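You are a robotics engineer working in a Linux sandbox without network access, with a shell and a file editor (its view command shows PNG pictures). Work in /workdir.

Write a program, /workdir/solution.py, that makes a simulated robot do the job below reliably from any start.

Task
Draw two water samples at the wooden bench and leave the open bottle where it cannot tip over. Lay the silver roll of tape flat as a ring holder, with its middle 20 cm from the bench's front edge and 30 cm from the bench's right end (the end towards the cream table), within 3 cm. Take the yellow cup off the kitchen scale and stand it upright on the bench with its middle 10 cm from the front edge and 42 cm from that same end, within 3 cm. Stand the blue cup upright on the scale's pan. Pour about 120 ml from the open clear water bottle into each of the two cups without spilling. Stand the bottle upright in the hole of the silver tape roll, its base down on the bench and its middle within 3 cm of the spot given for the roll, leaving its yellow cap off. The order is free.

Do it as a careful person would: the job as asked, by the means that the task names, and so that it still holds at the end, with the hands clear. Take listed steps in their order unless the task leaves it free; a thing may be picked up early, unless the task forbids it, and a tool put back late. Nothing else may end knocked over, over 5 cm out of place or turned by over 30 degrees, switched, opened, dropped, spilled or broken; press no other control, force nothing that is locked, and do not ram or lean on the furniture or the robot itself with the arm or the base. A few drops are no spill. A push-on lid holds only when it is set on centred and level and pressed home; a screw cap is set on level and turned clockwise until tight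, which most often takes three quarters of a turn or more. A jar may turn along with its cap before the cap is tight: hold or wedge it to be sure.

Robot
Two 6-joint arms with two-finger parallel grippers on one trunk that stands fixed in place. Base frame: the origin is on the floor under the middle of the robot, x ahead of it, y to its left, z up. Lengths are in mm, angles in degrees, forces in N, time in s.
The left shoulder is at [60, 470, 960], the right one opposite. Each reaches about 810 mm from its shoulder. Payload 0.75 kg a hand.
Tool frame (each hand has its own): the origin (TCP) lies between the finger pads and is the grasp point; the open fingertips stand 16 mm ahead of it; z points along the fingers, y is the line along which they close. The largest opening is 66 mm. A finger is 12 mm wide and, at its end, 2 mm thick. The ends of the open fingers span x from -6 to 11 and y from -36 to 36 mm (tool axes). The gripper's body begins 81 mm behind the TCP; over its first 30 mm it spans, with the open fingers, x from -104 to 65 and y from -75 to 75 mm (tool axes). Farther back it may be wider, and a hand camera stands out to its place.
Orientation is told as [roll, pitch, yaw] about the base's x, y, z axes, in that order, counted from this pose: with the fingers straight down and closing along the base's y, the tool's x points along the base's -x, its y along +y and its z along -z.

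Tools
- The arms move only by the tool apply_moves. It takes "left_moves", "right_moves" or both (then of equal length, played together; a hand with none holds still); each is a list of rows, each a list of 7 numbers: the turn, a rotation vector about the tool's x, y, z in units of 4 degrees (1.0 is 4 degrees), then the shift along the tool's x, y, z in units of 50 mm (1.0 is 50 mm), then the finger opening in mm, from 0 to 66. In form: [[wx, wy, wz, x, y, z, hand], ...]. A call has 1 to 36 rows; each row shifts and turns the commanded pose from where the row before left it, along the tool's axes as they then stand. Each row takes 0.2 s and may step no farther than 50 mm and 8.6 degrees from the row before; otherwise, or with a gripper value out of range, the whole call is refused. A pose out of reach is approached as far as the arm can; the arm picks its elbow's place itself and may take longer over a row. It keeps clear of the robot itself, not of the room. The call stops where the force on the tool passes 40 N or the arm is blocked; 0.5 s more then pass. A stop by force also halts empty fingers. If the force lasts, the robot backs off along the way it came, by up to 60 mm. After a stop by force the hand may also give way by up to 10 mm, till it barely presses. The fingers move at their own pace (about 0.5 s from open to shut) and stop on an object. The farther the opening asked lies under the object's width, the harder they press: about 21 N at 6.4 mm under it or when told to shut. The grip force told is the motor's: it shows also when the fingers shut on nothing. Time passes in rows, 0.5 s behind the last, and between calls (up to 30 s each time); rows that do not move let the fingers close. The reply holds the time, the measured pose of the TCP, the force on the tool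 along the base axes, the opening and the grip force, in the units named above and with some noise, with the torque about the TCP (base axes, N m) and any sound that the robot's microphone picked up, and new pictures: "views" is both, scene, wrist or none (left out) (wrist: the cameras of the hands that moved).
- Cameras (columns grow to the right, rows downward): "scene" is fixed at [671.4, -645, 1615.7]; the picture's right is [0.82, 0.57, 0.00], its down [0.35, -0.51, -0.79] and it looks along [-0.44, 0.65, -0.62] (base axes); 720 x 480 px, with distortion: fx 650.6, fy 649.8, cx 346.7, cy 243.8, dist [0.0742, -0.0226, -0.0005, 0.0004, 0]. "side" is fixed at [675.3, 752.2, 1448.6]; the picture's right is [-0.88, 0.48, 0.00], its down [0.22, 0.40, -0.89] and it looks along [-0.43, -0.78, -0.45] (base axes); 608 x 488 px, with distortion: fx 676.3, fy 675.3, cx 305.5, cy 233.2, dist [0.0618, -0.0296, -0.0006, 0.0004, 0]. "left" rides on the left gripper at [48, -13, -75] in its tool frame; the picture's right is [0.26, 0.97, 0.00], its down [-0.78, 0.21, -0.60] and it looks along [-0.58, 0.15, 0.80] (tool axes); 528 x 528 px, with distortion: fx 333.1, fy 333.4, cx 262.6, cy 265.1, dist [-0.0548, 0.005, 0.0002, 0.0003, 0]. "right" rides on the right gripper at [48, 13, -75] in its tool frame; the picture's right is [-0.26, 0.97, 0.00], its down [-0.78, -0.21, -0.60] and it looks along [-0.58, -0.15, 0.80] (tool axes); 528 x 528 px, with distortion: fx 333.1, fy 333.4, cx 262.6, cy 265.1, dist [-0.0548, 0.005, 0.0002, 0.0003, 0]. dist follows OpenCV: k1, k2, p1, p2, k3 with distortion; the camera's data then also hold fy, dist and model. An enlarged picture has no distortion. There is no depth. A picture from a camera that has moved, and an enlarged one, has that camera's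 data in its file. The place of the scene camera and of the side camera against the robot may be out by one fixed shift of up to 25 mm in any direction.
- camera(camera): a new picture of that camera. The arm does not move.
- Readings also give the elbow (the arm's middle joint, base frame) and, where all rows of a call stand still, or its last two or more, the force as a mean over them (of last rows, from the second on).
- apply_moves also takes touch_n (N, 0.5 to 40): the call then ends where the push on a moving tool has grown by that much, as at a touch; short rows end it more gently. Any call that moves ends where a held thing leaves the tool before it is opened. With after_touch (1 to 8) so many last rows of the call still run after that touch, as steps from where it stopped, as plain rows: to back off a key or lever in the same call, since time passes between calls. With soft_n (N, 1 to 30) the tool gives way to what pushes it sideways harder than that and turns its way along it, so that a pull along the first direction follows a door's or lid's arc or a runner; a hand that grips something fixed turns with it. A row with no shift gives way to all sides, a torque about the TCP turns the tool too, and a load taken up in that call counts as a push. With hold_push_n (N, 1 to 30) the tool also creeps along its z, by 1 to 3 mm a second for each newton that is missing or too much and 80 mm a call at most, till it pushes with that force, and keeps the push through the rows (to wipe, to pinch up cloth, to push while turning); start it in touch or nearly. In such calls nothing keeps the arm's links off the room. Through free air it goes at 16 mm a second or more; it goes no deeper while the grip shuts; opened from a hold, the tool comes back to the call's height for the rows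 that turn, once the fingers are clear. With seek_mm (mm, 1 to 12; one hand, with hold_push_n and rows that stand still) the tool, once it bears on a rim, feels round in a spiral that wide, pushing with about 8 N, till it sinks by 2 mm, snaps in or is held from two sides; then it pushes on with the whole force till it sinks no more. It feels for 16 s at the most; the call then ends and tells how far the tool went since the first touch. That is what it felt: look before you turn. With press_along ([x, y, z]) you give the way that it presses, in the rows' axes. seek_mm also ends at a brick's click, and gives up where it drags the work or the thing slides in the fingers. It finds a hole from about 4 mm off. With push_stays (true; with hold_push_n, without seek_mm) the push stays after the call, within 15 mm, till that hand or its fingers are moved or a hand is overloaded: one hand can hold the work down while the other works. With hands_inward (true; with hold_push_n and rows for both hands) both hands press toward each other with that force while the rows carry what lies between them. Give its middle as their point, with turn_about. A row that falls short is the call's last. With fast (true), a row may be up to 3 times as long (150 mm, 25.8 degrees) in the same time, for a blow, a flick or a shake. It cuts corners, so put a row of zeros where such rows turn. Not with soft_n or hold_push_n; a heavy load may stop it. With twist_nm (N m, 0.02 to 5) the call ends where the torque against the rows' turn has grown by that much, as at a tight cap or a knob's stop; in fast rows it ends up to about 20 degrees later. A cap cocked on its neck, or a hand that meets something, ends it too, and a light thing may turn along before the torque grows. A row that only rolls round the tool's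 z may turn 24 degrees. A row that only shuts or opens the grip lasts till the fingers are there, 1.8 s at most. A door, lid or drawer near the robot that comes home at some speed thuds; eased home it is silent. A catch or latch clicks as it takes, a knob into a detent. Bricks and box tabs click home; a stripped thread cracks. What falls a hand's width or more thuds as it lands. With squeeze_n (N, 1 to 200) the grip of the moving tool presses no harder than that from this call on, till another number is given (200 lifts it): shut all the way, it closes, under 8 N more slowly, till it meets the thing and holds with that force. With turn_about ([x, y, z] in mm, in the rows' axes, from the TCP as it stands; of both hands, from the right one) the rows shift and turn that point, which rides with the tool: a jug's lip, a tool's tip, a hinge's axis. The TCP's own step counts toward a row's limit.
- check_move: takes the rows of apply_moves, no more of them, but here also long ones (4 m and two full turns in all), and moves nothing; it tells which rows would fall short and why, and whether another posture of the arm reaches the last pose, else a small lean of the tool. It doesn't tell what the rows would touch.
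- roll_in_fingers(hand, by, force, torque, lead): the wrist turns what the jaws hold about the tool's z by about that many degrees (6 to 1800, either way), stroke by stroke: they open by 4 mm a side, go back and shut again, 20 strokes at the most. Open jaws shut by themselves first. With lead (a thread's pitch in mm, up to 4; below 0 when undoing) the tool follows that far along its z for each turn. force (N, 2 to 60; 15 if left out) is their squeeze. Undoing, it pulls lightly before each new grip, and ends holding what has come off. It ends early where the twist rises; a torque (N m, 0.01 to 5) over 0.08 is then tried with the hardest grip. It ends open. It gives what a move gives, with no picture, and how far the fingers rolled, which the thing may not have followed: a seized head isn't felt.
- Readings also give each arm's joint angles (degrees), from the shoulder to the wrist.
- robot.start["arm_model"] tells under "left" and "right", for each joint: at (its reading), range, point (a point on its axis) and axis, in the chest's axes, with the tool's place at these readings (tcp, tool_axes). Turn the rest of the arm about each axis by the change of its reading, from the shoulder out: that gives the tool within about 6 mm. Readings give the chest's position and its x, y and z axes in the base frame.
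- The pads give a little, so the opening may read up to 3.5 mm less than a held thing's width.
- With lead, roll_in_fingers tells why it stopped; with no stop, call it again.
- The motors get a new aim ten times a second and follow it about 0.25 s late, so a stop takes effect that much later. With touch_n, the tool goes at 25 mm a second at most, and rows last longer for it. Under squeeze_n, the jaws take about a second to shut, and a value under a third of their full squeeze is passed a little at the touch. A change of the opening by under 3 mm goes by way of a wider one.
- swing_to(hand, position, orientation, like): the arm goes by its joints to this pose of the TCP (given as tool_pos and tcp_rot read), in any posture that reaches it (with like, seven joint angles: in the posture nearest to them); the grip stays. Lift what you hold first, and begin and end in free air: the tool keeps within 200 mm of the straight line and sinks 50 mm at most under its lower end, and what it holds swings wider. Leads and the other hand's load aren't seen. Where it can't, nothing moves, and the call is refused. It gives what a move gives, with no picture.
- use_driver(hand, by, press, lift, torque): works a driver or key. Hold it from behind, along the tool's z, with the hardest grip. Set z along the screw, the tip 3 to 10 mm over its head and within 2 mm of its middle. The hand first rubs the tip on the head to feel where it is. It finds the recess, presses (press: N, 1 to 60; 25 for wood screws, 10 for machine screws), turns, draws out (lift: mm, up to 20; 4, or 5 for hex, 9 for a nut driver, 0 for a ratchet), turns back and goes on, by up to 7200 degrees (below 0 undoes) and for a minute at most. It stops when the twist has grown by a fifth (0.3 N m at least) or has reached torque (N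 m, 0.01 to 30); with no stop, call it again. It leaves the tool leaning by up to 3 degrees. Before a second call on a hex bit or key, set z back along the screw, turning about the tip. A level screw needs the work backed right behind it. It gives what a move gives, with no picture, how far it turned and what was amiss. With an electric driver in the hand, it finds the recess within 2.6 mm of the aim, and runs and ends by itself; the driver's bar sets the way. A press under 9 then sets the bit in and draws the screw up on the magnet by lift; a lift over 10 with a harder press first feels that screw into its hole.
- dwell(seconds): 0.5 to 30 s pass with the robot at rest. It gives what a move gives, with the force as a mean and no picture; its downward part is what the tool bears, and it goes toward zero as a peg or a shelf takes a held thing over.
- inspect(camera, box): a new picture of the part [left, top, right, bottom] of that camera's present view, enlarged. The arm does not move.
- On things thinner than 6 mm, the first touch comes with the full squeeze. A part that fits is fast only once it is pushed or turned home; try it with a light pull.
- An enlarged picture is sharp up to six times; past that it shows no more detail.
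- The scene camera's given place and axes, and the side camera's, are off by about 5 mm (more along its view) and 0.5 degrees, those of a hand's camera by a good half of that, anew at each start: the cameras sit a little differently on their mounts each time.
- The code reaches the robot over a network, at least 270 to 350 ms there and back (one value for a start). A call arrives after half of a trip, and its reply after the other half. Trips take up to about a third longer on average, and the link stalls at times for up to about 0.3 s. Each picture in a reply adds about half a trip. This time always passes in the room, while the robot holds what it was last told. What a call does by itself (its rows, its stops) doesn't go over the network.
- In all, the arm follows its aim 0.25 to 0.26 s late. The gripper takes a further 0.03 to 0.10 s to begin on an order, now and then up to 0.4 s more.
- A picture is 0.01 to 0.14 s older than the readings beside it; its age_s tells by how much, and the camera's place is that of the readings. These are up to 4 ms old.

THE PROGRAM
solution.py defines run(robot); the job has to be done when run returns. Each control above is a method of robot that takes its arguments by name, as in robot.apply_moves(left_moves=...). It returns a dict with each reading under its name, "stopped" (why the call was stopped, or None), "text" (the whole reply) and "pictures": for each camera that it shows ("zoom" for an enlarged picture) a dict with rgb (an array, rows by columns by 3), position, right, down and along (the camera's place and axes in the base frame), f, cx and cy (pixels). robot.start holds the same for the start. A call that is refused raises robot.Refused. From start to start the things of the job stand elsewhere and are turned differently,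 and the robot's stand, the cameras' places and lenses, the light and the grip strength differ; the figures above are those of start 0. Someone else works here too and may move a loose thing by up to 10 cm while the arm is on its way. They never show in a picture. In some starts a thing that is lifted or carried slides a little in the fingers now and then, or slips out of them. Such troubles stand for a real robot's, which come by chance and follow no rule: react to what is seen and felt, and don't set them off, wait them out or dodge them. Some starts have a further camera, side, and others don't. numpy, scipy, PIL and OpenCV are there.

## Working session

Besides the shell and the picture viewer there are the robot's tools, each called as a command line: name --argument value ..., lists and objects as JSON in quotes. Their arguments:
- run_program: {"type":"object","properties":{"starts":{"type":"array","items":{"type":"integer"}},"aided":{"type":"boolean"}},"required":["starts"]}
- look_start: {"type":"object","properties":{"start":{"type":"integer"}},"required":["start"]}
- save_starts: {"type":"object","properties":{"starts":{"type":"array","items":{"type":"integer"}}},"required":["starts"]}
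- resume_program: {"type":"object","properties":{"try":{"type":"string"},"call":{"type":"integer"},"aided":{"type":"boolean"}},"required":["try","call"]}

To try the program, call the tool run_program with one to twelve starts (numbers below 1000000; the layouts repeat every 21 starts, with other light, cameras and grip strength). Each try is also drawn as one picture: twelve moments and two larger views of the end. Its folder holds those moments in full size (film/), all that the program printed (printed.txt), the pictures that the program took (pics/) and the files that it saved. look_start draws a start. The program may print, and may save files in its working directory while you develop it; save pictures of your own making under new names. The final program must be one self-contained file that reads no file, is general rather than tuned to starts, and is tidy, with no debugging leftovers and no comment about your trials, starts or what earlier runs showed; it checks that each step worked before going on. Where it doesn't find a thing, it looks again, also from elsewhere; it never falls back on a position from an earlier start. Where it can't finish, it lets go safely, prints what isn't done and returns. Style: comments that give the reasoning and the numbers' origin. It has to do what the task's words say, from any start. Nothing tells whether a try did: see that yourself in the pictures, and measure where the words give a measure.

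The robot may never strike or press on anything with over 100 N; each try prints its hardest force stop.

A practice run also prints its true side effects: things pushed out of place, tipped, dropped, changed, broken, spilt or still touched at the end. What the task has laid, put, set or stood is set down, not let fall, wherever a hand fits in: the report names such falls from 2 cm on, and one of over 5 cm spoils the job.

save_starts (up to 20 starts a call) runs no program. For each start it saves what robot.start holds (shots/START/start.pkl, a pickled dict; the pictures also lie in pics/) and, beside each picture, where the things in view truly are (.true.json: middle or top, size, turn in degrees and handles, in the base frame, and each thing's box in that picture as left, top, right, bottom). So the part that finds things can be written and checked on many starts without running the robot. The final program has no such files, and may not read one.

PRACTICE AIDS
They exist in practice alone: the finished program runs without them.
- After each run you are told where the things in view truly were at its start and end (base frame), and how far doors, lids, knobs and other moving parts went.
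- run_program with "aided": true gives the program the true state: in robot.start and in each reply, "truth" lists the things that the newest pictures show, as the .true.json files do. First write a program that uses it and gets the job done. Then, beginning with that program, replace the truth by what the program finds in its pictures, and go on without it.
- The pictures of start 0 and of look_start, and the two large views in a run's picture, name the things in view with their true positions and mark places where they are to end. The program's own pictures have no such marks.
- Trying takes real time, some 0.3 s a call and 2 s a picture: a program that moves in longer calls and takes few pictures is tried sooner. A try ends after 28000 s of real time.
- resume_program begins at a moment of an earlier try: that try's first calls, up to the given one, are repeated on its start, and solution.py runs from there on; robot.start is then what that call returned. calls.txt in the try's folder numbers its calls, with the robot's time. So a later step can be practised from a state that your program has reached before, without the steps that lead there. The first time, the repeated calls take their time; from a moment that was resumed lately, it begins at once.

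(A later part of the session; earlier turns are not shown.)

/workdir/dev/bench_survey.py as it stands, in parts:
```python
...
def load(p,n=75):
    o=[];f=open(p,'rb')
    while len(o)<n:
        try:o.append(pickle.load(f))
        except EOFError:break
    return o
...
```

```bash
cd /workdir/dev; cat p7_job.py; cat tail.py
```

```text
# ---------------------------------------------------------------------------------------------
# The job
# ---------------------------------------------------------------------------------------------
SPOTS = {"tape": ("bench", TAPE_SPOT), "yellow": ("bench", YELLOW_SPOT),
         "blue": ("scale", PAN_MIDDLE)}
NEAR_ENOUGH = 15.0      # of the 30 mm allowed; the rest covers the error in seeing and the hole
MOST_STEPS, MOST_MISHAPS = 30, 10   # the job has seven steps; the others are for mishaps

# Pouring is a roll of the wrist alone, which the arm does smoothly. At its end the lip is short
# of the cup's middle, so that the stream has the far half to land in, and a little above the rim.
LIP_SHORT, LIP_ABOVE = 12.0, 21.0
FIRST_DROP, GRAMS_PER_DEGREE = 77.5, 20.0   # read off the scale while tilting the full bottle
DRY_TILT, MOST_TILT = 62.0, 99.0
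# Water goes on running after the display is read: these shares of the last gain are still to
# come if the bottle stays as it is, and if it is righted at once.
RUN_ON, RUN_ON_RIGHTED = 0.55, 0.15

# Places from which the hands survey the bench before anything is known: (hand, TCP, yaw). The
# fingers point down and stay above the bottle's height.
SURVEY = [("right", (330, -330, 1190), 45), ("left", (340, 270, 1190), -45),
          ("right", (360, -380, 1190), -120), ("right", (380, -200, 1200), 20),
          ("left", (300, 150, 1200), -70), ("right", (300, -470, 1200), -150),
          ("right", (400, -420, 1200), 60), ("left", (420, 380, 1200), -60),
          ("right", (450, -300, 1200), -100)]
WANTED = ("yellow", "scale", "blue", "tape", "bottle", "bench")


class Job(Handler):
    def __init__(self, robot):
        super().__init__(robot)
        self.home = dict(self.world.read)
        self.empty = {}             # what the scale showed before each cup was filled
        self.filled = set()
        self.brim = FIRST_DROP      # the tilt at which the water stands at the lip
        self.lookouts = []          # further poses from which the left hand could watch

    def goal(self, name):
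        return self.world.spot(*SPOTS[name])

    def survey(self):
        """Find everything, and let each hand look often enough to learn its joints' errors."""
        world, eyes = self.world, self.eyes

        def seek(pictures, names):
            for name in names:
                if not world.knows(name) and (name != "scale" or world.knows("yellow")):
                    world.locate(name, pictures)

        for hand in HANDS:
            world.fit([eyes.first[hand]], ["fingers"])
        seek([eyes.first[camera] for camera in eyes.fixed], WANTED[:4])
        for count, (hand, place, yaw) in enumerate(SURVEY, 1):
            self.arms[hand].swing((np.array(place, float), aim(yaw, 88)))
            pictures = eyes.take([hand])
            eyes.study(pictures)
            seek(pictures, WANTED if yaw < -90 else WANTED[:5])
            if count >= 3 and all(map(world.knows, WANTED)):
                return
        raise Trouble("could not find the " + ", the ".join(
            TITLE[name] for name in WANTED if not world.knows(name)))

    # ----- placing ---------------------------------------------------------------------------

    def free_spot(self, name):
        """The nearest place between the job's spots where a thing is in nobody's way."""
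        world = self.world
        taken = [(self.place_of(other), widest(other)) for other in LOOSE if other != name]
        taken += [(self.goal(other), widest(other)) for other in ("tape", "yellow")]
        taken += [(world.spot("scale", (x, y)), 40) for x in (-70, 0, 70) for y in (-45, 45)]

        def rating(local):
            here = world.spot("bench", local)
            gap = min(norm(here - place) - radius - widest(name) for place, radius in taken)
            return min(gap, 45) - norm(here - self.place_of(name)) / 20

        return "bench", max(itertools.product(range(60, 300, 20), range(160, 470, 20)), key=rating)

    def bring(self, name, spot):
        """One step toward having a thing at a spot; what is in the way goes first."""
        for other in LOOSE:
            gap = min(norm((self.place_of(other) - at)[:2]) - widest(other) - widest(name)
                      for at in (self.world.spot(*spot), self.place_of(name)))
            if other != name and gap < 4:
                return self.put(other, self.free_spot(other))
        if "bottle" in self.world.holder:
            if name == "tape":
                return self.put("bottle", self.free_spot("bottle"))
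            return self.holster()
        return self.put(name, spot)

    def watch(self, points, others, distance):
        """Bring the left hand's camera to where it sees these points while the right hand works."""
        left = self.arms["left"]
        self.lookouts = self.eyes.viewpoints(left, np.array(points), distance, others + [None])[::3]
        if self.lookouts:
            left.travel(self.lookouts.pop(0))

    def holster(self):
        """Lower the bottle through the roll's hole onto the bench. The fingers stay shut."""
        right = self.arms["right"]
        self.grasp("bottle")
        hole = self.place_of("tape")
        yaw = self.best_yaw("bottle", hole)

        def over_hole(height=OVER_ROLL):
            return self.tool_for("bottle", self.place_of("tape") + height * UP, yaw)

        rim = [hole + TAPE_H * UP + 50 * level(a) for a in range(0, 360, 45)]
        self.watch(rim + [hole + 130 * UP],
                   way_through([right.pose(), over_hole(), over_hole(0)], 60), 280)
        self.carry("bottle", over_hole, HANDS)
        if not self.is_placed("tape"):
            return
        right.settle(over_hole(), 1.2)
        right.move(over_hole(TAPE_H - 18), speed=20)
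        self.check_hold("bottle", HANDS)
        if not self.bottle_in_roll():
            raise Mishap("right", "the bottle has not gone into the hole")
        self.lower("bottle", self.place_of("tape"))

    # ----- pouring ---------------------------------------------------------------------------

    def weigh(self):
        """The grams on the scale's display, read by the left hand's camera."""
        world = self.world
        for tries in range(1, 13):
            picture = self.eyes.zoom("left", world.spot("scale", DISPLAY_MIDDLE), 60)
            if picture:
                world.fit([picture], ["scale"], (8, 4, 3))
                grams = read_display(picture, world.pose("left"), world.pose("scale"))
                if grams is not None:
                    return grams
            if tries % 3 == 0 and self.lookouts:
                self.arms["left"].travel(self.lookouts.pop(0))
                self.eyes.study(self.eyes.take(["left"]))
        raise Trouble("the scale's display can't be read")

    def lip(self, tool):
        """The lowest point of the tilted bottle's mouth, at this pose of the tool."""
        foot, axes = compose(tool, self.world.local("bottle"))
        return foot + BOTTLE_H * axes[:, 2] - LIP_R * UP

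    def pouring_pose(self, cup, yaw, tilt):
        """The tool's pose with the bottle tilted by a roll toward the left of yaw."""
        upright = aim(yaw, 4, -heading(-self.world.local("bottle")[1][:, 2]))
        last = np.zeros(3), upright @ about_z(-self.brim - SAMPLE / GRAMS_PER_DEGREE)
        lip = self.place_of(cup) + (CUP_H + LIP_ABOVE) * UP - LIP_SHORT * level(yaw + 90)
        return lip - self.lip(last), upright @ about_z(-tilt)

    def pouring_way(self, cup, yaw):
        return [self.pouring_pose(cup, yaw, tilt) for tilt in np.linspace(0, self.brim + 8, 9)]

    def plan_pour(self, cup):
        """The heading of the hand that gives the most room and the easiest posture."""
        right, options = self.arms["right"], []
        bearing = right.bearing(self.place_of(cup))
        for yaw in bearing + np.arange(-40, 31, 4):
            way = self.pouring_way(cup, yaw)
            room = right.room(way, others=[self.home["left"]])
            options.append((min(room, 14) + right.ease(way[0]), room, yaw))
        _, room, yaw = best_of(options)
        if room < 3:
            raise Trouble(f"there is no room to pour into the {TITLE[cup]}")
        return yaw

    def pour(self, cup):
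        """Fill a cup on the scale, tilting in small steps until the display shows the sample."""
        right, world = self.arms["right"], self.world
        if norm(self.place_of(cup) - self.goal("blue")) > 45:     # not wholly on the pan
            self.bring(cup, SPOTS["blue"])
            return
        self.grasp("bottle")
        yaw, planned = self.plan_pour(cup), self.place_of(cup)

        def over_cup(tilt):
            self.check_place(cup, planned, "right")
            return self.pouring_pose(cup, yaw, tilt)

        def tilt():
            return lean(world.pose("bottle")[1])

        display = [world.spot("scale", np.add(DISPLAY_MIDDLE, np.multiply(DISPLAY_HALF, corner)))
                   + UP for corner in itertools.product((-1, 1), repeat=2)]
        self.watch(display + [planned + (CUP_H + 25) * UP] * 2,
                   self.pouring_way(cup, yaw)[::2], 230)
        self.sight(self.arms["left"], cup)
        self.check_place(cup, planned, "right")
        if cup not in self.empty:
            self.empty[cup] = self.weigh()
        self.carry("bottle", lambda: over_cup(0), HANDS)
        right.move(over_cup(DRY_TILT))
        self.check_hold("bottle", HANDS)
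        right.settle(over_cup(DRY_TILT), 3)
        right.roll(tilt() - self.brim + 2, 7.5)
        poured = 0
        while True:
            seen, missed = world.fit(self.eyes.take(HANDS), ["bottle", cup], (5, 3))
            if missed or "bottle" not in seen:
                self.check_hold("bottle", HANDS)
            # The bottle may slide in the fingers. That the arm rises as it gets lighter is harmless.
            off = over_cup(tilt())[0] - right.pose()[0]
            gain = self.weigh() - self.empty[cup] - poured
            poured += gain
            if poured + RUN_ON_RIGHTED * gain > SAMPLE - 4:
                break
            if tilt() > MOST_TILT:
                raise Trouble("the bottle has run dry")
            if norm(off[:2]) > 8 or not -20 < off[2] < 8:
                right.move(shifted(right.pose(), off), speed=20)
            missing = SAMPLE - poured - RUN_ON * gain
            right.roll(-np.clip(0.8 * missing / GRAMS_PER_DEGREE, 0, 3), 3)
        self.filled.add(cup)
        self.brim = tilt()
        right.roll(tilt(), 18)
        poured = self.weigh() - self.empty[cup]
        self.grams[cup] += poured
        self.grams["bottle"] -= poured
        print(f"The {TITLE[cup]} holds {poured} ml.")

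    # ----- the whole -------------------------------------------------------------------------

    def is_placed(self, name):
        if name in self.world.holder or not all(map(self.world.knows, WANTED)):
            return False
        if name == "bottle":
            return self.is_placed("tape") and self.bottle_in_roll()
        return norm(self.place_of(name) - self.goal(name)) < NEAR_ENOUGH

    def withdraw(self):
        """Take the hands away from the things."""
        for hand in HANDS:
            self.release(hand)
        for hand in HANDS:
            self.arms[hand].travel(self.home[hand])
        self.look_over()

    def look_over(self):
        """See with the fixed cameras whether everything is still where it was left."""
        if self.world.knows("bench"):
            self.eyes.study(self.eyes.take([], self.world.spot("bench", (170, 420)), 280))

    def undone(self):
        """What is left to do, in order: (words, a step toward it)."""
        def placing(name, words):
            return self.is_placed(name), words, lambda: self.bring(name, SPOTS[name])

        def filling(cup):
            return cup in self.filled, f"fill the {TITLE[cup]}", lambda: self.pour(cup)

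        clear = all(norm(self.arms[hand].pose()[0] - self.home[hand][0]) < 40 for hand in HANDS)
        items = [placing("tape", "lay the roll at its spot"), filling("yellow"),
                 placing("yellow", "stand the yellow cup at its spot"),
                 placing("blue", "stand the blue cup on the scale"), filling("blue"),
                 (self.is_placed("bottle"), "stand the bottle in the roll", self.holster),
                 (clear, "take the hands clear", self.withdraw)]
        return [(words, step) for done, words, step in items if not done]

    def work(self):
        self.survey()
        upset, mishaps = None, 0
        for _ in range(MOST_STEPS):
            if not self.undone():
                return
            try:
                if upset:
                    self.recover(upset)
                    upset = None
                else:
                    self.undone()[0][1]()
            except Mishap as mishap:
                upset, mishaps = mishap.hand, mishaps + 1
                if mishaps > MOST_MISHAPS:
                    break
                print(f"Going back a step: {mishap}.")
        raise Trouble("there were too many mishaps")

    def give_up(self):
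        """Set down what the hands hold, and take them away. What can't be set down is kept."""
        def set_down(name):
            if self.world.load[HAND_FOR[name]]:
                self.lower(name, self.world.on_support(self.place_of(name)))

        for name in list(self.world.holder):
            if self.world.load[HAND_FOR[name]]:
                attempt(self.recover, HAND_FOR[name])
                if name == "bottle" and self.is_placed("tape"):
                    attempt(self.holster)
            if self.world.load[HAND_FOR[name]] and not attempt(self.put, name, self.free_spot(name)):
                attempt(set_down, name)
        for hand, arm in self.arms.items():
            if self.world.load[hand]:
                print(f"The {hand} hand still holds the {TITLE[self.engaged[hand]]}.")
            elif attempt(self.release, hand) or hand not in self.engaged:
                attempt(arm.travel, self.home[hand])
        self.look_over()


def attempt(step, *arguments):
    """Whether a step went through; if not, the reason is printed."""
    try:
        step(*arguments)
        return True
    except (Mishap, Trouble) as reason:
        print(f"Stopped: {reason}.")
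        return False


def run(robot):
    job = Job(robot)
    if not attempt(job.work):
        job.give_up()
    left = [words for words, _ in job.undone()]
    print("Not done: " + "; ".join(left) + "." if left else "The job is done.")


# ======================= development only =======================
import pickle, time, sys, os, traceback
np.set_printoptions(precision=1, suppress=True, linewidth=200)
DEV = dict(replay=None, upto=0, draw=True)
#DEVCONF
def _pack(r):
    r = dict(r)
    r['pictures'] = {c: dict(d, rgb=cv2.imencode('.png', d['rgb'])[1].tobytes()) for c, d in (r.get('pictures') or {}).items()}
    return r
def _unpack(r):
    r = dict(r)
    r['pictures'] = {c: dict(d, rgb=cv2.imdecode(np.frombuffer(d['rgb'], np.uint8), 1)) for c, d in r['pictures'].items()}
    return r
def load_log(path):
    out = []
    with open(path, 'rb') as f:
        while True:
            try: out.append(pickle.load(f))
            except EOFError: return out
class EndOfLog(BaseException): pass
class Rec:
    def __init__(self, robot, replay=None, upto=0, out='.'):
        self.real, self.n, self.out, self.t = robot, 0, out, 0
        self.old = load_log(replay)[:upto + 1] if replay else []
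        self.Refused = robot.Refused if robot else type('Refused', (Exception,), {})
        self.start = _unpack(self.old[0][2]) if self.old else robot.start
        if DEV.get('noside'): self.start = dict(self.start, pictures={c: d for c, d in self.start['pictures'].items() if c != 'side'})
        self.file = open(out + '/calls.pkl', 'wb') if robot else None
        self.save('start', {}, self.start)
        self.txt = open(out + '/log.txt', 'w')
    def save(self, name, kw, r):
        if self.file: pickle.dump((name, kw, _pack(r) if isinstance(r, dict) else r), self.file); self.file.flush()
    def __getattr__(self, name):
        def call(**kw):
            if self.n + 1 < len(self.old):
                self.n += 1
                oname, okw, r = self.old[self.n]
                if oname != name or okw.get('camera') != kw.get('camera'):
                    say('REPLAY DIVERGES', oname, name); raise EndOfLog
                if isinstance(r, str): self.save(name, kw, r); raise self.Refused(r)
                r = _unpack(r)
            elif self.real is None: raise EndOfLog
            else:
                try: r = getattr(self.real, name)(**kw)
                except self.Refused as e:
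                    self.n += 1; self.save(name, kw, str(e)); say('REFUSED', name, e); raise
                self.n += 1
            self.save(name, kw, r)
            self.t = r.get('time_s', self.t)
            for h in HANDS:
                if h + '_ft_force' in r: FORCE[h] = norm(np.array(r[h + '_ft_force']))
            if r.get('stopped'): say('STOPPED', r['stopped'])
            if r.get('sound') or 'icrophone' in r.get('text', '') or 'ound' in r.get('text', ''):
                say('TEXT', [l for l in r['text'].splitlines() if 'ound' in l or 'icrophone' in l])
            return r
        return call
REC = None; FORCE = {}
def say(*a): print(f'{REC.n:3d} {REC.t:5.0f}s', *a, file=REC.txt, flush=True)
def brief(v):
    if isinstance(v, Arm): return v.hand
    if isinstance(v, Picture): return v.camera
    if isinstance(v, tuple) and len(v) == 2 and isinstance(v[1], np.ndarray) and v[1].shape == (3, 3):
        z = v[1][:, 2]; return f'{np.round(v[0])}y{heading(z):.0f}d{-math.degrees(math.asin(np.clip(z[2],-1,1))):.0f}'
    if isinstance(v, (list, tuple)): return '[' + ','.join(map(brief, v[:6])) + ']'
    if isinstance(v, (float, np.floating)): return f'{v:.2f}'
    return str(v)
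def spy(cls, name, after=None, before=False):
    f = getattr(cls, name, None)
    if f is None: return
    def g(self, *a, **k):
        if before: say('>>', name, *map(brief, a))
        r = f(self, *a, **k)
        if after: after(self, r, *a, **k)
        return r
    setattr(cls, name, g)
#DBG
def _fit(w, r, pictures, names=None, *a):
    held = ' '.join(f'{n}@{w.local(n)[0]} foot{w.pose(n)[0]} lean{lean(w.pose(n)[1]):.1f}' for n in w.holder if n in r[0])
    one = f'{names[0]}={w.pose(names[0])[0]}' if names and len(names) == 1 and names[0] != 'fingers' else ''
    say('  fit', brief(pictures), 'seen', ','.join(r[0]), *(['MISSED', r[1]] if r[1] else []), one, held)
    if DEV['draw']:
        os.makedirs(REC.out + '/ov', exist_ok=True)
        for p in pictures: cv2.imwrite(f'{REC.out}/ov/{p.n:03d}_{p.camera}.jpg', overlay(w, p), [1, 85])
def _err(a, pose):
    p, R = a.pose(); return f'err{(p - pose[0]) @ R} {norm(turn_between(R, pose[1])):.1f}deg q{a.world.joints[a.hand].round().astype(int)} F{FORCE.get(a.hand, 0):.0f}'
spy(World, 'picture', lambda w, r, *a: setattr(r, 'n', REC.n))
spy(World, 'fit', _fit)
spy(World, 'search', lambda w, r, name, *a, **k: say('  search', name, brief(r[0]), brief(r[1][0])))
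spy(Arm, 'move', lambda a, r, *p, **k: say('  move', a.hand, brief(p[-1]), _err(a, p[-1])))
spy(Arm, 'roll', lambda a, r, by, sp: say('  roll', round(by,2), 'q', a.world.joints[a.hand], a.pose()[0]))
spy(Arm, 'swing', lambda a, r, p: say('  swing', a.hand, brief(p), _err(a, p)))
spy(Arm, 'grip', lambda a, r, o: say('  grip', a.hand, o, '->', a.world.opening[a.hand]))
for _n in ('survey', 'put', 'straddle', 'reach_round_bottle', 'pour', 'lower', 'release', 'holster', 'recover', 'withdraw', 'give_up'): spy(Job, _n, before=True)
for _n in ('plan_pinch', 'plan_pour', 'best_yaw', 'route', 'weigh'): spy(Job, _n, (lambda n: lambda j, r, *a, **k: say(' ', n, '->', brief(r)))(_n))
spy(Mishap, '__init__', lambda m, r, h, words: say('MISHAP', h, words))
spy(Job, '__init__', lambda j, r, *a: globals().update(JOB=j))
_run = run
def run(robot, out='.'):
    global REC
    REC = Rec(robot, DEV['replay'], DEV['upto'], out)
    t0 = time.process_time()
    try: _run(REC)
    except EndOfLog: pass
    except Exception:
        say(traceback.format_exc()); print(traceback.format_exc()[-600:])
    w = JOB.world
    say('END cpu', round(time.process_time() - t0), *(f'{n}{p[0]}' for n, p in w.poses().items()))
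    for h in HANDS: say(h, 'mount', w.block(h), 'off', w.block((h, 'offsets')), 'give', w.block((h, 'give')), 'base', w.block((h, 'base')))
```

```bash
cd /workdir; cat runs/020_start54/log.txt | cut -c1-260; cat runs/020_start54/printed.txt; cat runs/020_start54/calls.txt | cut -c1-300; cd dev; python3 - <<'E'
import pickle
f=open('../runs/020_start54/calls.pkl','rb')
i=0
while True:
    try: n,kw,r=pickle.load(f)
    except EOFError: break
    if isinstance(r,dict) and n!='camera' and n!='inspect':
        print(i,n,{k:(len(v) if isinstance(v,list) and k.endswith('moves') else v) for k,v in kw.items()}); print('   ',r['text'][:900].replace('\n',' | '))
    i+=1
E
```

```text
  0     0s >> survey
  0     0s   fit [left] seen fingers  
  0     0s   fit [right] seen fingers  
  0     0s   search yellow 0.64 [451. 105. 918.]
  0     0s   fit [scene] seen yellow yellow=[454.3 111.6 918. ] 
  0     0s   search scale 0.54 [455.3 112.6 900. ]
  0     0s   fit [scene] seen scale scale=[455.9 113.9 900. ] 
  0     0s   search blue 0.48 [292.  84. 900.]
  0     0s   fit [scene] seen blue blue=[296.1  85.1 900. ] 
  0     0s   search tape 0.70 [ 382. -180.  900.]
  0     0s   fit [scene] seen tape tape=[ 381.9 -182.9  900. ] 
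  1    10s   swing right [ 330. -330. 1190.]y45d88 err[ 1.   2.  -3.3] 0.6deg q[ 27  -7  72   0 113 -18] F19
  2    10s   fit [right] seen tape  
  2    10s   search bottle 0.41 [505. -12. 900.]
  2    10s   fit [right] seen bottle bottle=[506.6  -5.6 900. ] 
  3    18s   swing left [ 340.  270. 1190.]y-45d88 err[ 1.2 -1.5 -3.9] 0.5deg q[ 36   1  62   0 114 -10] F20
  4    18s   fit [left] seen yellow,blue,bottle,scale  
  6    30s   swing right [ 360. -380. 1190.]y-120d88 err[ 2.  -1.5 -1.6] 0.5deg q[ 17  -1  66   2 118 136] F17
  7    30s   fit [right] seen   
  7    30s   search bench 0.14 [ 238. -460.  900.]
  8    37s MISHAP right the right arm fell short
  8    37s >> give_up
  8    37s >> release left
  9    41s   move left [ 300.  470. 1158.]y180d90 err[ 0.4  0.6 -3.2] 0.8deg q[ -1 -21  93  -2 107  -1] F13
  9    41s >> release right
 10    46s   move right [ 300. -470. 1159.]y162d90 err[-1.4  1.9  1. ] 0.6deg q[  0 -18  90   4 110   0] F17
 10    46s END cpu 13 tape[ 374.9 -184.9  900. ] yellow[447.3 112.3 918. ] blue[288.6  82.7 900. ] bottle[511.7 -27.2 900. ] scale[449.7 111.6 900. ]
 10    46s left mount [-0.1 -2.3  1.3  0.1  0.2  0.1] off [ 0.3  1.5 -2.5  1.5  1.6  0.3] give [ 0. -0. -0. -0. -0. -0.] base [ 0.4 -0.4  0.7  0.   0.  -0. ]
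 10    46s right mount [ 2.7  1.6 -2.  -0.1  0.2  0.1] off [ 0.4 -1.3  0.3 -3.5 -1.3  0.9] give [ 0. -0. -0. -0. -0. -0.] base [-0.2  0.4 -0.3 -0.  -0.   0. ]
Stopped: the right arm fell short.
Not done: lay the roll at its spot; fill the yellow cup; stand the yellow cup at its spot; stand the blue cup on the scale; fill the blue cup; stand the bottle in the roll.
1 10.0 s apply_moves
2 10.4 s camera
3 17.6 s apply_moves
4 17.9 s camera
5 27.5 s apply_moves
6 29.6 s apply_moves
7 29.9 s camera
8 36.6 s apply_moves
9 40.9 s apply_moves
10 45.5 s apply_moves
0 start {}
    time_s: 0.0 | left_tool_pos: [300.5, 470.4, 1158.2] | left_tcp_rot: [0.0, 0.4, -0.1] | left_ft_force: [-1.0, 0.2, -0.2] | left_wrist_torque: [0.0, -0.01, -0.03] | left_opening: 66.2 | left_finger_force: 0.0 | left_joint angles: [-0.1, -19.2, 0.0, 90.8, 0.0, 108.9, -0.2] | left_elbow: [16.8, 467.1, 1260.6] | right_tool_pos: [300.4, -470.3, 1158.6] | right_tcp_rot: [0.1, 0.3, 0.1] | right_ft_force: [0.5, 0.1, -0.6] | right_wrist_torque: [0.03, 0.0, -0.02] | right_opening: 66.1 | right_finger_force: 0.0 | right_joint angles: [-0.2, -19.3, 0.0, 90.8, 0.1, 108.9, -0.2] | right_elbow: [18.3, -471.3, 1264.2] | chest position: [-0.0, 0.1, 960.1] | chest axes: [[1.0, 0.0, 0.0], [0.0, 1.0, 0.0], [0.0, 0.0, 1.0]]
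1 apply_moves {'right_moves': 13}
    time_s: 10.0 | left_tool_pos: [300.6, 470.2, 1158.3] | left_tcp_rot: [0.2, 0.4, -0.2] | left_ft_force: [0.1, 0.8, 0.2] | left_mean force: [-0.43, 0.87, -0.35] | left_wrist_torque: [-0.08, 0.0, -0.09] | left_opening: 66.2 | left_finger_force: 0.2 | left_joint angles: [0.1, -19.2, 0.0, 90.7, -0.2, 108.9, -0.1] | left_elbow: [16.8, 467.1, 1260.6] | right_tool_pos: [327.8, -329.4, 1193.2] | right_tcp_rot: [-0.4, -2.5, 45.1] | right_ft_force: [-11.0, -6.3, -14.7] | right_mean force: [-11.21, -6.98, -15.2] | right_wrist_torque: [0.25, -0.33, -0.01] | right_opening: 66.1 | right_finger_force: 0.0 | right_joint angles: [27.4, -7.0, 0.0, 71.8, 0.4, 112.8, -17.6] | right_elbow: [79.0, -460.8, 1263.5] | right joints allow a turn about the tool's z of: [190.0, -150.0] | chest position: [-0.0, 0.1, 960.1] | chest axes: [[1.0, 0.0, 0.0], [0.0, 1.0, 0.0], [0.0, 0.0, 1.0]]
3 apply_moves {'left_moves': 18}
    time_s: 17.6 | left_tool_pos: [338.0, 269.9, 1193.8] | left_tcp_rot: [0.3, -2.4, -45.2] | left_ft_force: [-11.0, 8.9, -14.7] | left_mean force: [-11.47, 9.03, -14.72] | left_wrist_torque: [-0.27, -0.3, 0.03] | left_opening: 66.2 | left_finger_force: 0.0 | left_joint angles: [35.7, 1.3, 0.0, 62.0, 0.1, 114.3, -9.6] | left_elbow: [115.0, 431.6, 1259.6] | right_tool_pos: [328.1, -329.2, 1194.2] | right_tcp_rot: [-0.4, -2.6, 45.2] | right_ft_force: [-5.9, -4.2, -7.5] | right_mean force: [-6.79, -4.27, -7.42] | right_wrist_torque: [0.19, -0.21, -0.02] | right_opening: 66.1 | right_finger_force: 0.1 | right_joint angles: [27.5, -6.9, 0.0, 71.5, 0.4, 112.9, -17.6] | right_elbow: [80.2, -461.9, 1265.4] | left joints allow a turn about the tool's z of: [160.0, -180.0] | chest position: [-0.0, 0.1, 960.1] | chest axes: [[1.0, 0.0, 0.0], [0.0, 1.0, 0.0],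 [0.0, 0.0, 1.0]]
5 apply_moves {'right_moves': 36}
    time_s: 27.5 | left_tool_pos: [338.2, 269.5, 1194.8] | left_tcp_rot: [0.3, -2.6, -45.3] | left_ft_force: [-6.5, 5.2, -6.0] | left_wrist_torque: [-0.13, -0.15, 0.06] | left_opening: 66.2 | left_finger_force: 0.1 | left_joint angles: [35.8, 1.4, 0.0, 61.7, 0.1, 114.4, -9.6] | left_elbow: [115.7, 431.8, 1259.0] | right_tool_pos: [357.5, -369.5, 1185.9] | right_tcp_rot: [-4.1, -0.8, -114.8] | right_ft_force: [-14.5, -3.7, -15.1] | right_wrist_torque: [0.04, -0.42, -0.02] | right_opening: 66.1 | right_finger_force: 0.2 | right_joint angles: [17.3, -1.2, 0.0, 66.9, 2.5, 117.9, 133.2] | right_elbow: [112.6, -452.4, 1260.2] | right joints allow a turn about the tool's z of: [40.0, -300.0] | chest position: [-0.0, 0.1, 960.1] | chest axes: [[1.0, 0.0, 0.0], [0.0, 1.0, 0.0], [0.0, 0.0, 1.0]]
6 apply_moves {'right_moves': 6}
    time_s: 29.6 | left_tool_pos: [338.2, 269.4, 1194.8] | left_tcp_rot: [0.3, -2.5, -45.3] | left_ft_force: [-4.8, 4.2, -5.5] | left_mean force: [-5.24, 4.48, -5.51] | left_wrist_torque: [-0.14, -0.1, 0.05] | left_opening: 66.2 | left_finger_force: 0.1 | left_joint angles: [35.8, 1.4, 0.0, 61.6, 0.1, 114.4, -9.6] | left_elbow: [115.7, 431.8, 1259.0] | right_tool_pos: [358.3, -369.5, 1186.5] | right_tcp_rot: [-3.9, -1.0, -117.7] | right_ft_force: [-11.0, -3.6, -12.6] | right_mean force: [-12.66, -3.98, -12.48] | right_wrist_torque: [0.14, -0.18, 0.09] | right_opening: 66.1 | right_finger_force: 0.0 | right_joint angles: [17.3, -1.1, 0.0, 66.5, 2.3, 118.0, 136.0] | right_elbow: [112.6, -452.4, 1260.2] | right joints allow a turn about the tool's z of: [30.0, -310.0] | chest position: [-0.0, 0.1, 960.1] | chest axes: [[1.0, 0.0, 0.0], [0.0, 1.0, 0.0], [0.0, 0.0, 1.0]]
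8 apply_moves {'right_moves': 33}
    time_s: 36.6 | left_tool_pos: [338.3, 269.1, 1194.7] | left_tcp_rot: [0.3, -2.5, -45.4] | left_ft_force: [-3.5, 3.1, -2.4] | left_wrist_torque: [-0.05, -0.05, 0.03] | left_opening: 66.2 | left_finger_force: 0.1 | left_joint angles: [35.8, 1.5, 0.0, 61.6, 0.1, 114.5, -9.6] | left_elbow: [114.1, 429.3, 1257.1] | right_tool_pos: [382.6, -247.1, 1199.3] | right_tcp_rot: [0.5, 1.9, -16.9] | right_ft_force: [-18.5, -12.6, -20.3] | right_wrist_torque: [-0.02, 0.18, 0.07] | right_opening: 66.1 | right_finger_force: 0.0 | right_joint angles: [33.7, 17.9, 0.0, 37.2, 2.3, 125.7, 51.8] | right_elbow: [184.1, -388.2, 1226.4] | right hand out of reach, approached as far as the arm can: row 20 (row 20: joint 5 at its end (1 is at the shoulder); short by 5.0 mm and 3.0 degrees) | right joints allow a turn about the tool's z of: [120.0, -220.0] | chest position: [-0.0, 0.1, 960.1] | chest axes: [[1.0, 0.0, 0.0], [0.0, 1.0, 0.0], [0.0, 0.0, 1.0
9 apply_moves {'left_moves': 17}
    time_s: 40.9 | left_tool_pos: [295.4, 477.6, 1154.6] | left_tcp_rot: [1.4, -0.9, 0.2] | left_ft_force: [10.1, -1.3, 8.3] | left_mean force: [10.08, -0.92, 8.78] | left_wrist_torque: [-0.07, 0.02, -0.04] | left_opening: 66.2 | left_finger_force: 0.0 | left_joint angles: [-0.6, -21.2, 0.0, 93.1, -1.5, 107.1, -0.9] | left_elbow: [5.6, 470.4, 1259.8] | right_tool_pos: [382.8, -246.6, 1199.7] | right_tcp_rot: [0.7, 1.8, -16.8] | right_ft_force: [-13.8, -10.7, -12.5] | right_mean force: [-13.86, -10.63, -14.07] | right_wrist_torque: [-0.02, 0.12, 0.04] | right_opening: 66.1 | right_finger_force: 0.1 | right_joint angles: [33.8, 18.0, 0.0, 36.9, 2.2, 125.7, 51.8] | right_elbow: [184.1, -388.2, 1226.4] | left joints allow a turn about the tool's z of: [170.0, -170.0] | chest position: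 [-0.0, 0.1, 960.1] | chest axes: [[1.0, 0.0, 0.0], [0.0, 1.0, 0.0], [0.0, 0.0, 1.0]]
10 apply_moves {'right_moves': 18}
    time_s: 45.5 | left_tool_pos: [294.9, 477.8, 1154.3] | left_tcp_rot: [1.5, -0.9, 0.3] | left_ft_force: [8.2, -0.2, 5.1] | left_mean force: [8.06, -1.06, 5.59] | left_wrist_torque: [-0.01, 0.0, -0.02] | left_opening: 66.2 | left_finger_force: 0.0 | left_joint angles: [-0.7, -21.3, 0.0, 93.3, -1.5, 107.1, -0.9] | left_elbow: [5.6, 470.4, 1259.8] | right_tool_pos: [302.5, -459.1, 1154.5] | right_tcp_rot: [3.8, 2.1, 1.3] | right_ft_force: [12.7, 1.2, 11.1] | right_mean force: [12.64, 1.01, 11.13] | right_wrist_torque: [-0.02, 0.38, 0.03] | right_opening: 66.1 | right_finger_force: 0.0 | right_joint angles: [-0.4, -17.9, 0.0, 90.5, 3.9, 109.7, -0.4] | right_elbow: [24.1, -469.5, 1264.4] | right joints allow a turn about the tool's z of: [170.0, -170.0] | chest position: [-0.0, 0.1, 960.1] | chest axes: [[1.0, 0.0, 0.0], [0.0, 1.0, 0.0], [0.0, 0.0, 1.0]]
```

```bash
cd /workdir; cat runs/020_start55/printed.txt; grep -n "" runs/020_start55/log.txt | cut -c1-230 | sed -n 1,400p | grep -n -E "MISHAP|STOPPED|>>|TEXT|weigh" | head -80
```

```text
The yellow cup holds 117 ml.
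Going back a step: stopped in row 18 (right hand): the force on the tool passed its limit at 40 N (the readings are from after the stop); the commanded pose is now the measured one.
Going back a step: the bottle has come down on something.
The blue cup holds 19 ml.
The job is done.
1:1:  0     0s >> survey
22:22:  7    29s >> put tape [bench,[200.00,300.00]]
23:23:  7    29s >> release right
24:24:  7    29s >> straddle tape [ 439.7 -177.9  900. ]
46:46: 24    78s >> lower tape [ 445.  -180.8  900. ]
49:49: 26    82s >> release right
58:58: 31    90s >> pour yellow
59:59: 31    90s >> release right
60:60: 31    90s >> reach_round_bottle
95:95: 59   155s   weigh -> 45
113:113: 75   197s   weigh -> 45
117:117: 79   202s   weigh -> 54
121:121: 83   208s   weigh -> 80
125:125: 87   213s   weigh -> 105
129:129: 91   218s   weigh -> 139
133:133: 95   222s   weigh -> 153
137:137: 99   227s   weigh -> 163
140:140:101   236s   weigh -> 162
141:141:101   236s >> holster
150:150:111   257s >> lower bottle [ 444.  -185.5  900. ]
152:152:113   269s STOPPED stopped in row 18 (right hand): the force on the tool passed its limit at 40 N (the readings are from after the stop); the commanded pose is now the measured one
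153:153:113   269s MISHAP right stopped in row 18 (right hand): the force on the tool passed its limit at 40 N (the readings are from after the stop); the commanded pose is now the measured one
154:154:113   269s >> recover right
160:160:116   271s >> holster
174:174:130   299s >> lower bottle [ 445.2 -184.7  900. ]
178:178:133   317s MISHAP right the bottle has come down on something
179:179:133   317s >> recover right
183:183:136   320s >> holster
192:192:146   343s >> lower bottle [ 441.  -188.3  900. ]
195:195:148   356s >> put yellow [bench,[100.00,420.00]]
196:196:148   356s >> release left
197:197:148   356s >> straddle yellow [342.  -59.7 900. ]
221:221:168   398s >> lower yellow [344.1 -64.6 900. ]
225:225:171   403s >> release left
232:232:176   411s >> put blue [scale,[18.00,0.00]]
233:233:176   411s >> release left
234:234:176   411s >> straddle blue [466.4  79.1 918. ]
258:258:195   453s >> lower blue [467.8  78.2 918. ]
262:262:198   460s >> release left
269:269:203   467s >> pour blue
276:276:207   473s   weigh -> 45
298:298:230   522s   weigh -> 45
305:305:237   534s   weigh -> 56
312:312:244   546s   weigh -> 139
319:319:251   558s   weigh -> 170
322:322:253   574s   weigh -> 64
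323:323:253   574s >> holster
335:335:265   602s >> lower bottle [ 443.8 -192.9  900. ]
339:339:268   613s >> withdraw
340:340:268   613s >> release left
341:341:268   613s >> release right
```

```bash
cd /workdir; sed -n 136,196p runs/020_start55/log.txt | cut -c1-250; echo ......; sed -n 269,345p runs/020_start55/log.txt | cut -c1-250
```

```text
 99   227s   fit [left] seen scale scale=[446.1  84.  900. ] 
 99   227s   weigh -> 163
100   236s   roll 87.33 q [ 47.   26.7  89.1   4.6 -22.8  -5.2] [ 532.3    1.  1049. ]
101   236s   fit [left] seen scale scale=[446.1  84.  900. ] 
101   236s   weigh -> 162
101   236s >> holster
101   236s   best_yaw -> 36.54
102   242s   move left [ 318.  -66. 1046.]y-40d40 err[ 0.7  2.7 -2. ] 0.7deg q[ 73  22  77 -38  42  52] F5
102   242s   route -> [[ 532.    1. 1061.]y43d2,[ 489.  -92. 1061.]y40d4,[ 445. -184. 1061.]y37d5,[ 445. -184. 1061.]y37d5]
103   248s   move right [ 445. -184. 1061.]y37d5 err[-3.6 -0.3  0.1] 0.7deg q[ 38  -6 133  -1 -31   0] F17
106   248s   fit [left,right,scene] seen tape,yellow,bottle,bench  bottle@[100.8  -0.5   8.7] foot[ 442.9 -184.8  965.4] lean0.8
107   254s   move right [ 444. -185. 1061.]y37d5 err[-0.9 -0.1  0.3] 0.4deg q[ 38  -6 133   0 -31  -1] F13
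108   257s   move right [ 444. -185. 1031.]y37d5 err[-15.9  -1.1  -1.2] 2.6deg q[ 38  -3 135   1 -38   0] F13
111   257s   fit [left,right,scene] seen tape,yellow,bottle,bench  bottle@[104.6  -0.6  10.1] foot[ 447.9 -182.2  945.2] lean3.2
111   257s >> lower bottle [ 444.  -185.5  900. ]
112   265s   move right [ 443. -185. 1008.]y36d5 err[-39.3  -0.6   1.8] 5.7deg q[ 38  -1 135   1 -43   0] F36
113   269s STOPPED stopped in row 18 (right hand): the force on the tool passed its limit at 40 N (the readings are from after the stop); the commanded pose is now the measured one
113   269s MISHAP right stopped in row 18 (right hand): the force on the tool passed its limit at 40 N (the readings are from after the stop); the commanded pose is now the measured one
113   269s >> recover right
114   271s   move right [ 442. -184. 1060.]y37d5 err[-12.1  -0.2  -1.8] 1.9deg q[ 38  -7 133   1 -31  -1] F14
116   271s   fit [right,scene] seen yellow MISSED ['bottle']  
116   271s   fit [right,scene] seen  MISSED ['bottle'] bottle=[ 443.  -183.1  967.4] 
116   271s   search bottle 0.22 [ 520.5 -118.1  900. ]
116   271s   fit [right,scene] seen  MISSED ['bottle'] bottle=[ 520.5 -118.1  900. ] 
116   271s >> holster
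116   271s   best_yaw -> 36.53
117   280s   move left [ 380.  -55. 1088.]y-60d55 err[-1.8  0.2 -5.3] 0.7deg q[59 33 43  0 68 -2] F31
117   280s   route -> [[ 441. -185. 1076.]y37d3,[ 442. -185. 1076.]y37d4,[ 443. -185. 1076.]y37d5,[ 443. -185. 1065.]y37d5]
118   282s   move right [ 443. -185. 1065.]y37d5 err[-11.   -2.   -1.3] 1.9deg q[ 38  -7 132   1 -30  -1] F4
121   282s   fit [left,right,scene] seen tape,yellow,blue,scale MISSED ['bottle']  
121   282s   fit [left,right,scene] seen bottle bottle=[ 424.4 -190.9  979.8] bottle@[109.5   3.5 -13.9] foot[ 424.4 -190.9  979.8] lean6.4
122   290s   move right [ 459. -189. 1070.]y36d-3 err[ 1.3  2.3 -0.7] 0.6deg q[ 36  -1 133  -2 -43   5] F5
123   291s   move right [ 459. -189. 1070.]y36d-3 err[-1.1 -3.8  0.7] 1.0deg q[ 35  -1 133  -2 -44   6] F12
124   293s   move right [ 459. -189. 1070.]y36d-3 err[-2.8  1.   0.1] 0.7deg q[ 36  -1 133  -2 -43   5] F17
125   294s   move right [ 459. -189. 1070.]y36d-3 err[ 1.2  2.2 -0.1] 0.6deg q[ 36  -1 133  -3 -43   6] F2
126   296s   move right [ 459. -189. 1070.]y36d-3 err[ 3.6  0.2 -0.3] 0.7deg q[ 36  -1 133  -2 -43   6] F4
127   299s   move right [ 459. -189. 1040.]y36d-3 err[-7.4  0.9  1.2] 1.0deg q[ 36   3 134  -2 -49   6] F8
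130   299s   fit [left,right,scene] seen tape,yellow,blue,bottle,scale  bottle@[109.5   4.1 -14.5] foot[ 442.8 -178.1  945.6] lean2.3
130   299s >> lower bottle [ 445.2 -184.7  900. ]
131   306s   move right [ 457. -188. 1013.]y37d-4 err[-36.7   2.    5.9] 6.3deg q[ 35   6 135  -2 -58   6] F32
132   312s   move right [ 457. -188. 1008.]y37d-4 err[-41.2   0.6   4.9] 6.3deg q[ 35   6 136  -2 -59   5] F37
133   317s   move right [ 457. -192. 1008.]y37d-10 err[-37.2   0.3   5.9] 5.3deg q[ 35  10 136  -1 -69   5] F37
133   317s MISHAP right the bottle has come down on something
133   317s >> recover right
134   320s   move right [ 455. -196. 1061.]y36d-4 err[-2.4 -2.1  0.9] 2.1deg q[ 34  -1 135  -3 -46   3] F15
136   320s   fit [right,scene] seen yellow,blue,scale MISSED ['bottle', 'tape']  
136   320s   fit [right,scene] seen tape,yellow,blue,bottle,scale  bottle@[118.2  -5.  -15.2] foot[ 454.  -201.4  950.9] lean9.2
136   320s >> holster
136   320s   best_yaw -> 36.63
137   328s   move left [ 377.  -56. 1088.]y-60d55 err[-4.1 -1.9 -5.9] 0.7deg q[59 33 42  0 68 -2] F26
137   328s   route -> [[ 458. -196. 1099.]y36d-5,[ 446. -198. 1099.]y36d-9,[ 433. -199. 1099.]y35d-14,[ 433. -199. 1079.]y35d-14]
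138   332s   move right [ 433. -199. 1079.]y35d-14 err[ 4.4  2.2 -3.8] 1.4deg q[ 38   0 140   1 -59   3] F6
141   332s   fit [left,right,scene] seen tape,yellow,blue,bottle,scale  bottle@[119.8  -2.4 -17.8] foot[ 407.8 -185.5  969.9] lean5.0
142   340s   move right [ 432. -199. 1081.]y36d-15 err[-0.9  0.9 -0.9] 0.6deg q[ 36   5 136   1 -61  -2] F11
143   343s   move right [ 432. -199. 1051.]y36d-15 err[-13.5  -1.6   3.3] 2.3deg q[ 36   9 137   1 -67  -2] F13
146   343s   fit [left,right,scene] seen tape,yellow,blue,bottle,scale  bottle@[121.1   0.1 -19.5] foot[ 439.1 -183.7  944.2] lean2.4
146   343s >> lower bottle [ 441.  -188.3  900. ]
147   351s   move right [ 434. -200. 1025.]y37d-15 err[-37.2   0.8   9. ] 6.3deg q[ 35  12 137   0 -74   0] F38
148   356s   move right [ 434. -200. 1020.]y37d-15 err[-1.7  2.5 -2.9] 1.6deg q[ 35  16 138  -1 -74  -3] F10
148   356s >> put yellow [bench,[100.00,420.00]]
148   356s >> release left
......
203   467s >> pour blue
203   467s   plan_pour -> 37.26
204   473s   move left [ 381.  115. 1100.]y-49d85 err[-0.2  0.7 -6.5] 1.2deg q[ 49  25  46  -1 104  -2] F7
206   473s   fit [left,scene] seen tape,yellow,bottle,scale  bottle@[115.9  12.5 -16.1] foot[ 433.4 -182.6  897.8] lean1.9
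206   473s   search blue 0.58 [468.5  77.2 918. ]
206   473s   fit [left,scene] seen blue blue=[470.3  78.3 918. ] 
207   473s   fit [left] seen scale scale=[450.2  77.9 900. ] 
207   473s   weigh -> 45
208   481s   move right [ 432. -203. 1081.]y38d-15 err[-9.3 -1.1  1.8] 1.3deg q[ 35   4 136  -2 -60  -2] F12
209   483s   move right [ 432. -203. 1081.]y38d-15 err[-7.9 -0.7  1.7] 1.0deg q[ 35   4 136  -1 -60  -2] F3
210   484s   move right [ 432. -203. 1081.]y38d-15 err[-2.2  1.5  0.4] 0.6deg q[ 35   4 136  -2 -60  -2] F6
212   484s   fit [right,scene] seen yellow,blue,bottle,scale  bottle@[114.8   6.7 -10.5] foot[ 436.3 -181.7  964.3] lean1.4
212   484s   route -> [[ 427. -200. 1078.]y39d-15,[ 464. -114. 1078.]y38d-5,[ 501.  -28. 1078.]y37d4,[ 501.  -28. 1064.]y37d4]
213   493s   move right [ 501.  -28. 1064.]y37d4 err[-10.3  -1.6  -0.1] 1.3deg q[ 49  22  95  28 -23 -29] F5
216   493s   fit [left,right,scene] seen yellow,blue,scale MISSED ['bottle']  
216   493s   fit [left,right,scene] seen bottle bottle=[473.9 -29.4 962.3] bottle@[107.2   2.8  -9.4] foot[473.9 -29.4 962.3] lean17.8
217   501s   move right [ 507.  -34. 1065.]y37d4 err[-3.7 -1.   1.1] 0.6deg q[ 47  23  95  24 -23 -24] F14
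218   502s   move right [ 507.  -34. 1065.]y37d4 err[-0.8 -1.4  1.5] 0.3deg q[ 47  23  95  25 -22 -24] F3
219   507s   move right [ 507.  -34. 1065.]y37d4 err[ 0.5 -5.  -1.6] 0.9deg q[ 47  22  96  25 -23 -86] F17
222   507s   fit [left,right,scene] seen yellow,blue,scale MISSED ['bottle']  
222   507s   fit [left,right,scene] seen  MISSED ['bottle'] bottle=[ 553.4 -129.9 1006. ] 
222   507s   search bottle 0.10 [ 565.9 -227.4  900. ]
223   516s   move right [ 501.  -21. 1064.]y37d4 err[-0.9 -2.5 -0.4] 0.6deg q[ 49  24  94  29 -23 -89] F16
224   522s   roll -21.87 q [  49.    24.2   93.7   28.4  -22.9 -111.2] [ 502.   -20.9 1066.3]
226   522s   fit [left,right] seen blue MISSED ['bottle']  
229   522s   fit [left,right,scene] seen yellow,blue,scale MISSED ['bottle']  
229   522s   fit [left,right,scene] seen  MISSED ['bottle'] bottle=[ 563.8 -130.7 1039.1] 
229   522s   search bottle 0.10 [ 566.3 -228.2  900. ]
230   522s   fit [left] seen scale scale=[450.5  78.  900. ] 
230   522s   weigh -> 45
231   534s   roll -3.0 q [  49.    24.3   93.4   28.4  -22.8 -114. ] [ 502.7  -20.2 1058.5]
233   534s   fit [left,right] seen blue MISSED ['bottle']  
236   534s   fit [left,right,scene] seen yellow,blue,scale MISSED ['bottle']  
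236   534s   fit [left,right,scene] seen  MISSED ['bottle'] bottle=[ 565.8 -131.6 1044.4] 
236   534s   search bottle 0.10 [ 613.3 -216.6  900. ]
237   534s   fit [left] seen scale scale=[450.6  77.9 900. ] 
237   534s   weigh -> 56
238   546s   roll -3.0 q [  49.    24.5   93.3   28.2  -23.1 -117.1] [ 504.   -20.3 1057.6]
240   546s   fit [left,right] seen blue MISSED ['bottle']  
243   546s   fit [left,right,scene] seen yellow,blue,scale MISSED ['bottle']  
243   546s   fit [left,right,scene] seen  MISSED ['bottle'] bottle=[ 566.8 -130.8 1052.7] 
243   546s   search bottle 0.10 [ 609.3 -215.8  900. ]
244   546s   fit [left] seen scale scale=[450.7  77.9 900. ] 
244   546s   weigh -> 139
245   558s   roll -0.0 q [  49.    24.6   93.2   28.3  -23.  -117.1] [ 504.2  -19.8 1058.7]
247   558s   fit [left,right] seen blue MISSED ['bottle']  
250   558s   fit [left,right,scene] seen yellow,blue,scale MISSED ['bottle']  
250   558s   fit [left,right,scene] seen  MISSED ['bottle'] bottle=[ 566.9 -130.6 1052.8] 
250   558s   search bottle 0.10 [ 609.4 -215.6  900. ]
251   558s   fit [left] seen scale scale=[450.8  77.9 900. ] 
251   558s   weigh -> 170
252   574s   roll 91.03 q [ 49.   24.6  93.2  28.  -22.9 -25.8] [ 503.7  -19.2 1062.1]
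253   574s   fit [left] seen scale scale=[450.8  77.9 900. ] 
253   574s   weigh -> 64
253   574s >> holster
253   574s   best_yaw -> 35.81
254   581s   move left [ 240. -108. 1064.]y-20d40 err[-0.9  0.3 -4.6] 1.0deg q[ 87  39  44 -48  77  69] F23
254   581s   route -> [[ 504.  -20. 1088.]y37d4,[ 469. -114. 1088.]y36d-5,[ 435. -208. 1088.]y35d-14,[ 435. -208. 1088.]y35d-14]
255   588s   move right [ 435. -208. 1088.]y35d-14 err[-7.7  1.   1.2] 1.3deg q[ 35   2 135  -1 -58  -2] F15
258   588s   fit [left,right,scene] seen tape,yellow,blue,scale,bench MISSED ['bottle']  
258   588s   fit [left,right,scene] seen bottle bottle=[ 444.  -194.3  985.1] bottle@[123.9   0.3 -20.1] foot[ 444.  -194.3  985.1] lean1.9
259   596s   move right [ 436. -205. 1085.]y35d-15 err[-2.9 -0.8  1. ] 0.3deg q[ 35   4 136   0 -60  -2] F4
260   598s   move right [ 436. -205. 1085.]y35d-15 err[ 2.3 -0.5 -0.2] 0.2deg q[ 35   5 136   0 -60  -2] F7
261   599s   move right [ 436. -205. 1085.]y35d-15 err[-0.2  1.  -0.4] 0.1deg q[ 35   5 136   0 -60  -2] F16
262   602s   move right [ 436. -205. 1055.]y35d-15 err[-1.3  0.4 -0.6] 0.3deg q[ 35  10 138   0 -67  -2] F5
265   602s   fit [left,right,scene] seen tape,yellow,blue,bottle,scale  bottle@[122.1   1.7 -15.5] foot[ 444.3 -191.7  933.9] lean1.3
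265   602s >> lower bottle [ 443.8 -192.9  900. ]
266   610s   move right [ 436. -206. 1025.]y35d-14 err[ 0.5 -0.8 -0.8] 0.2deg q[ 35  15 138  -1 -72  -2] F6
267   612s   move right [ 436. -206. 1020.]y35d-14 err[-2.2  0.3  1.5] 0.5deg q[ 35  16 138   0 -73  -2] F11
268   613s   move right [ 436. -205. 1020.]y35d-14 err[-1.7  0.2  1.5] 0.3deg q[ 35  16 138   0 -73  -2] F12
268   613s >> withdraw
268   613s >> release left
268   613s >> release right
269   616s   grip right 66.0 -> 65.8
270   619s   move right [ 405. -227. 1018.]y35d-13 err[-6.2  1.9  3. ] 1.2deg q[ 35  11 145  -1 -77  -2] F15
271   621s   move right [ 356. -262. 1043.]y35d-13 err[-5.1  0.1  2.1] 0.9deg q[ 35  -3 157   0 -74  -2] F16
272   623s   grip right 66.0 -> 65.8
```

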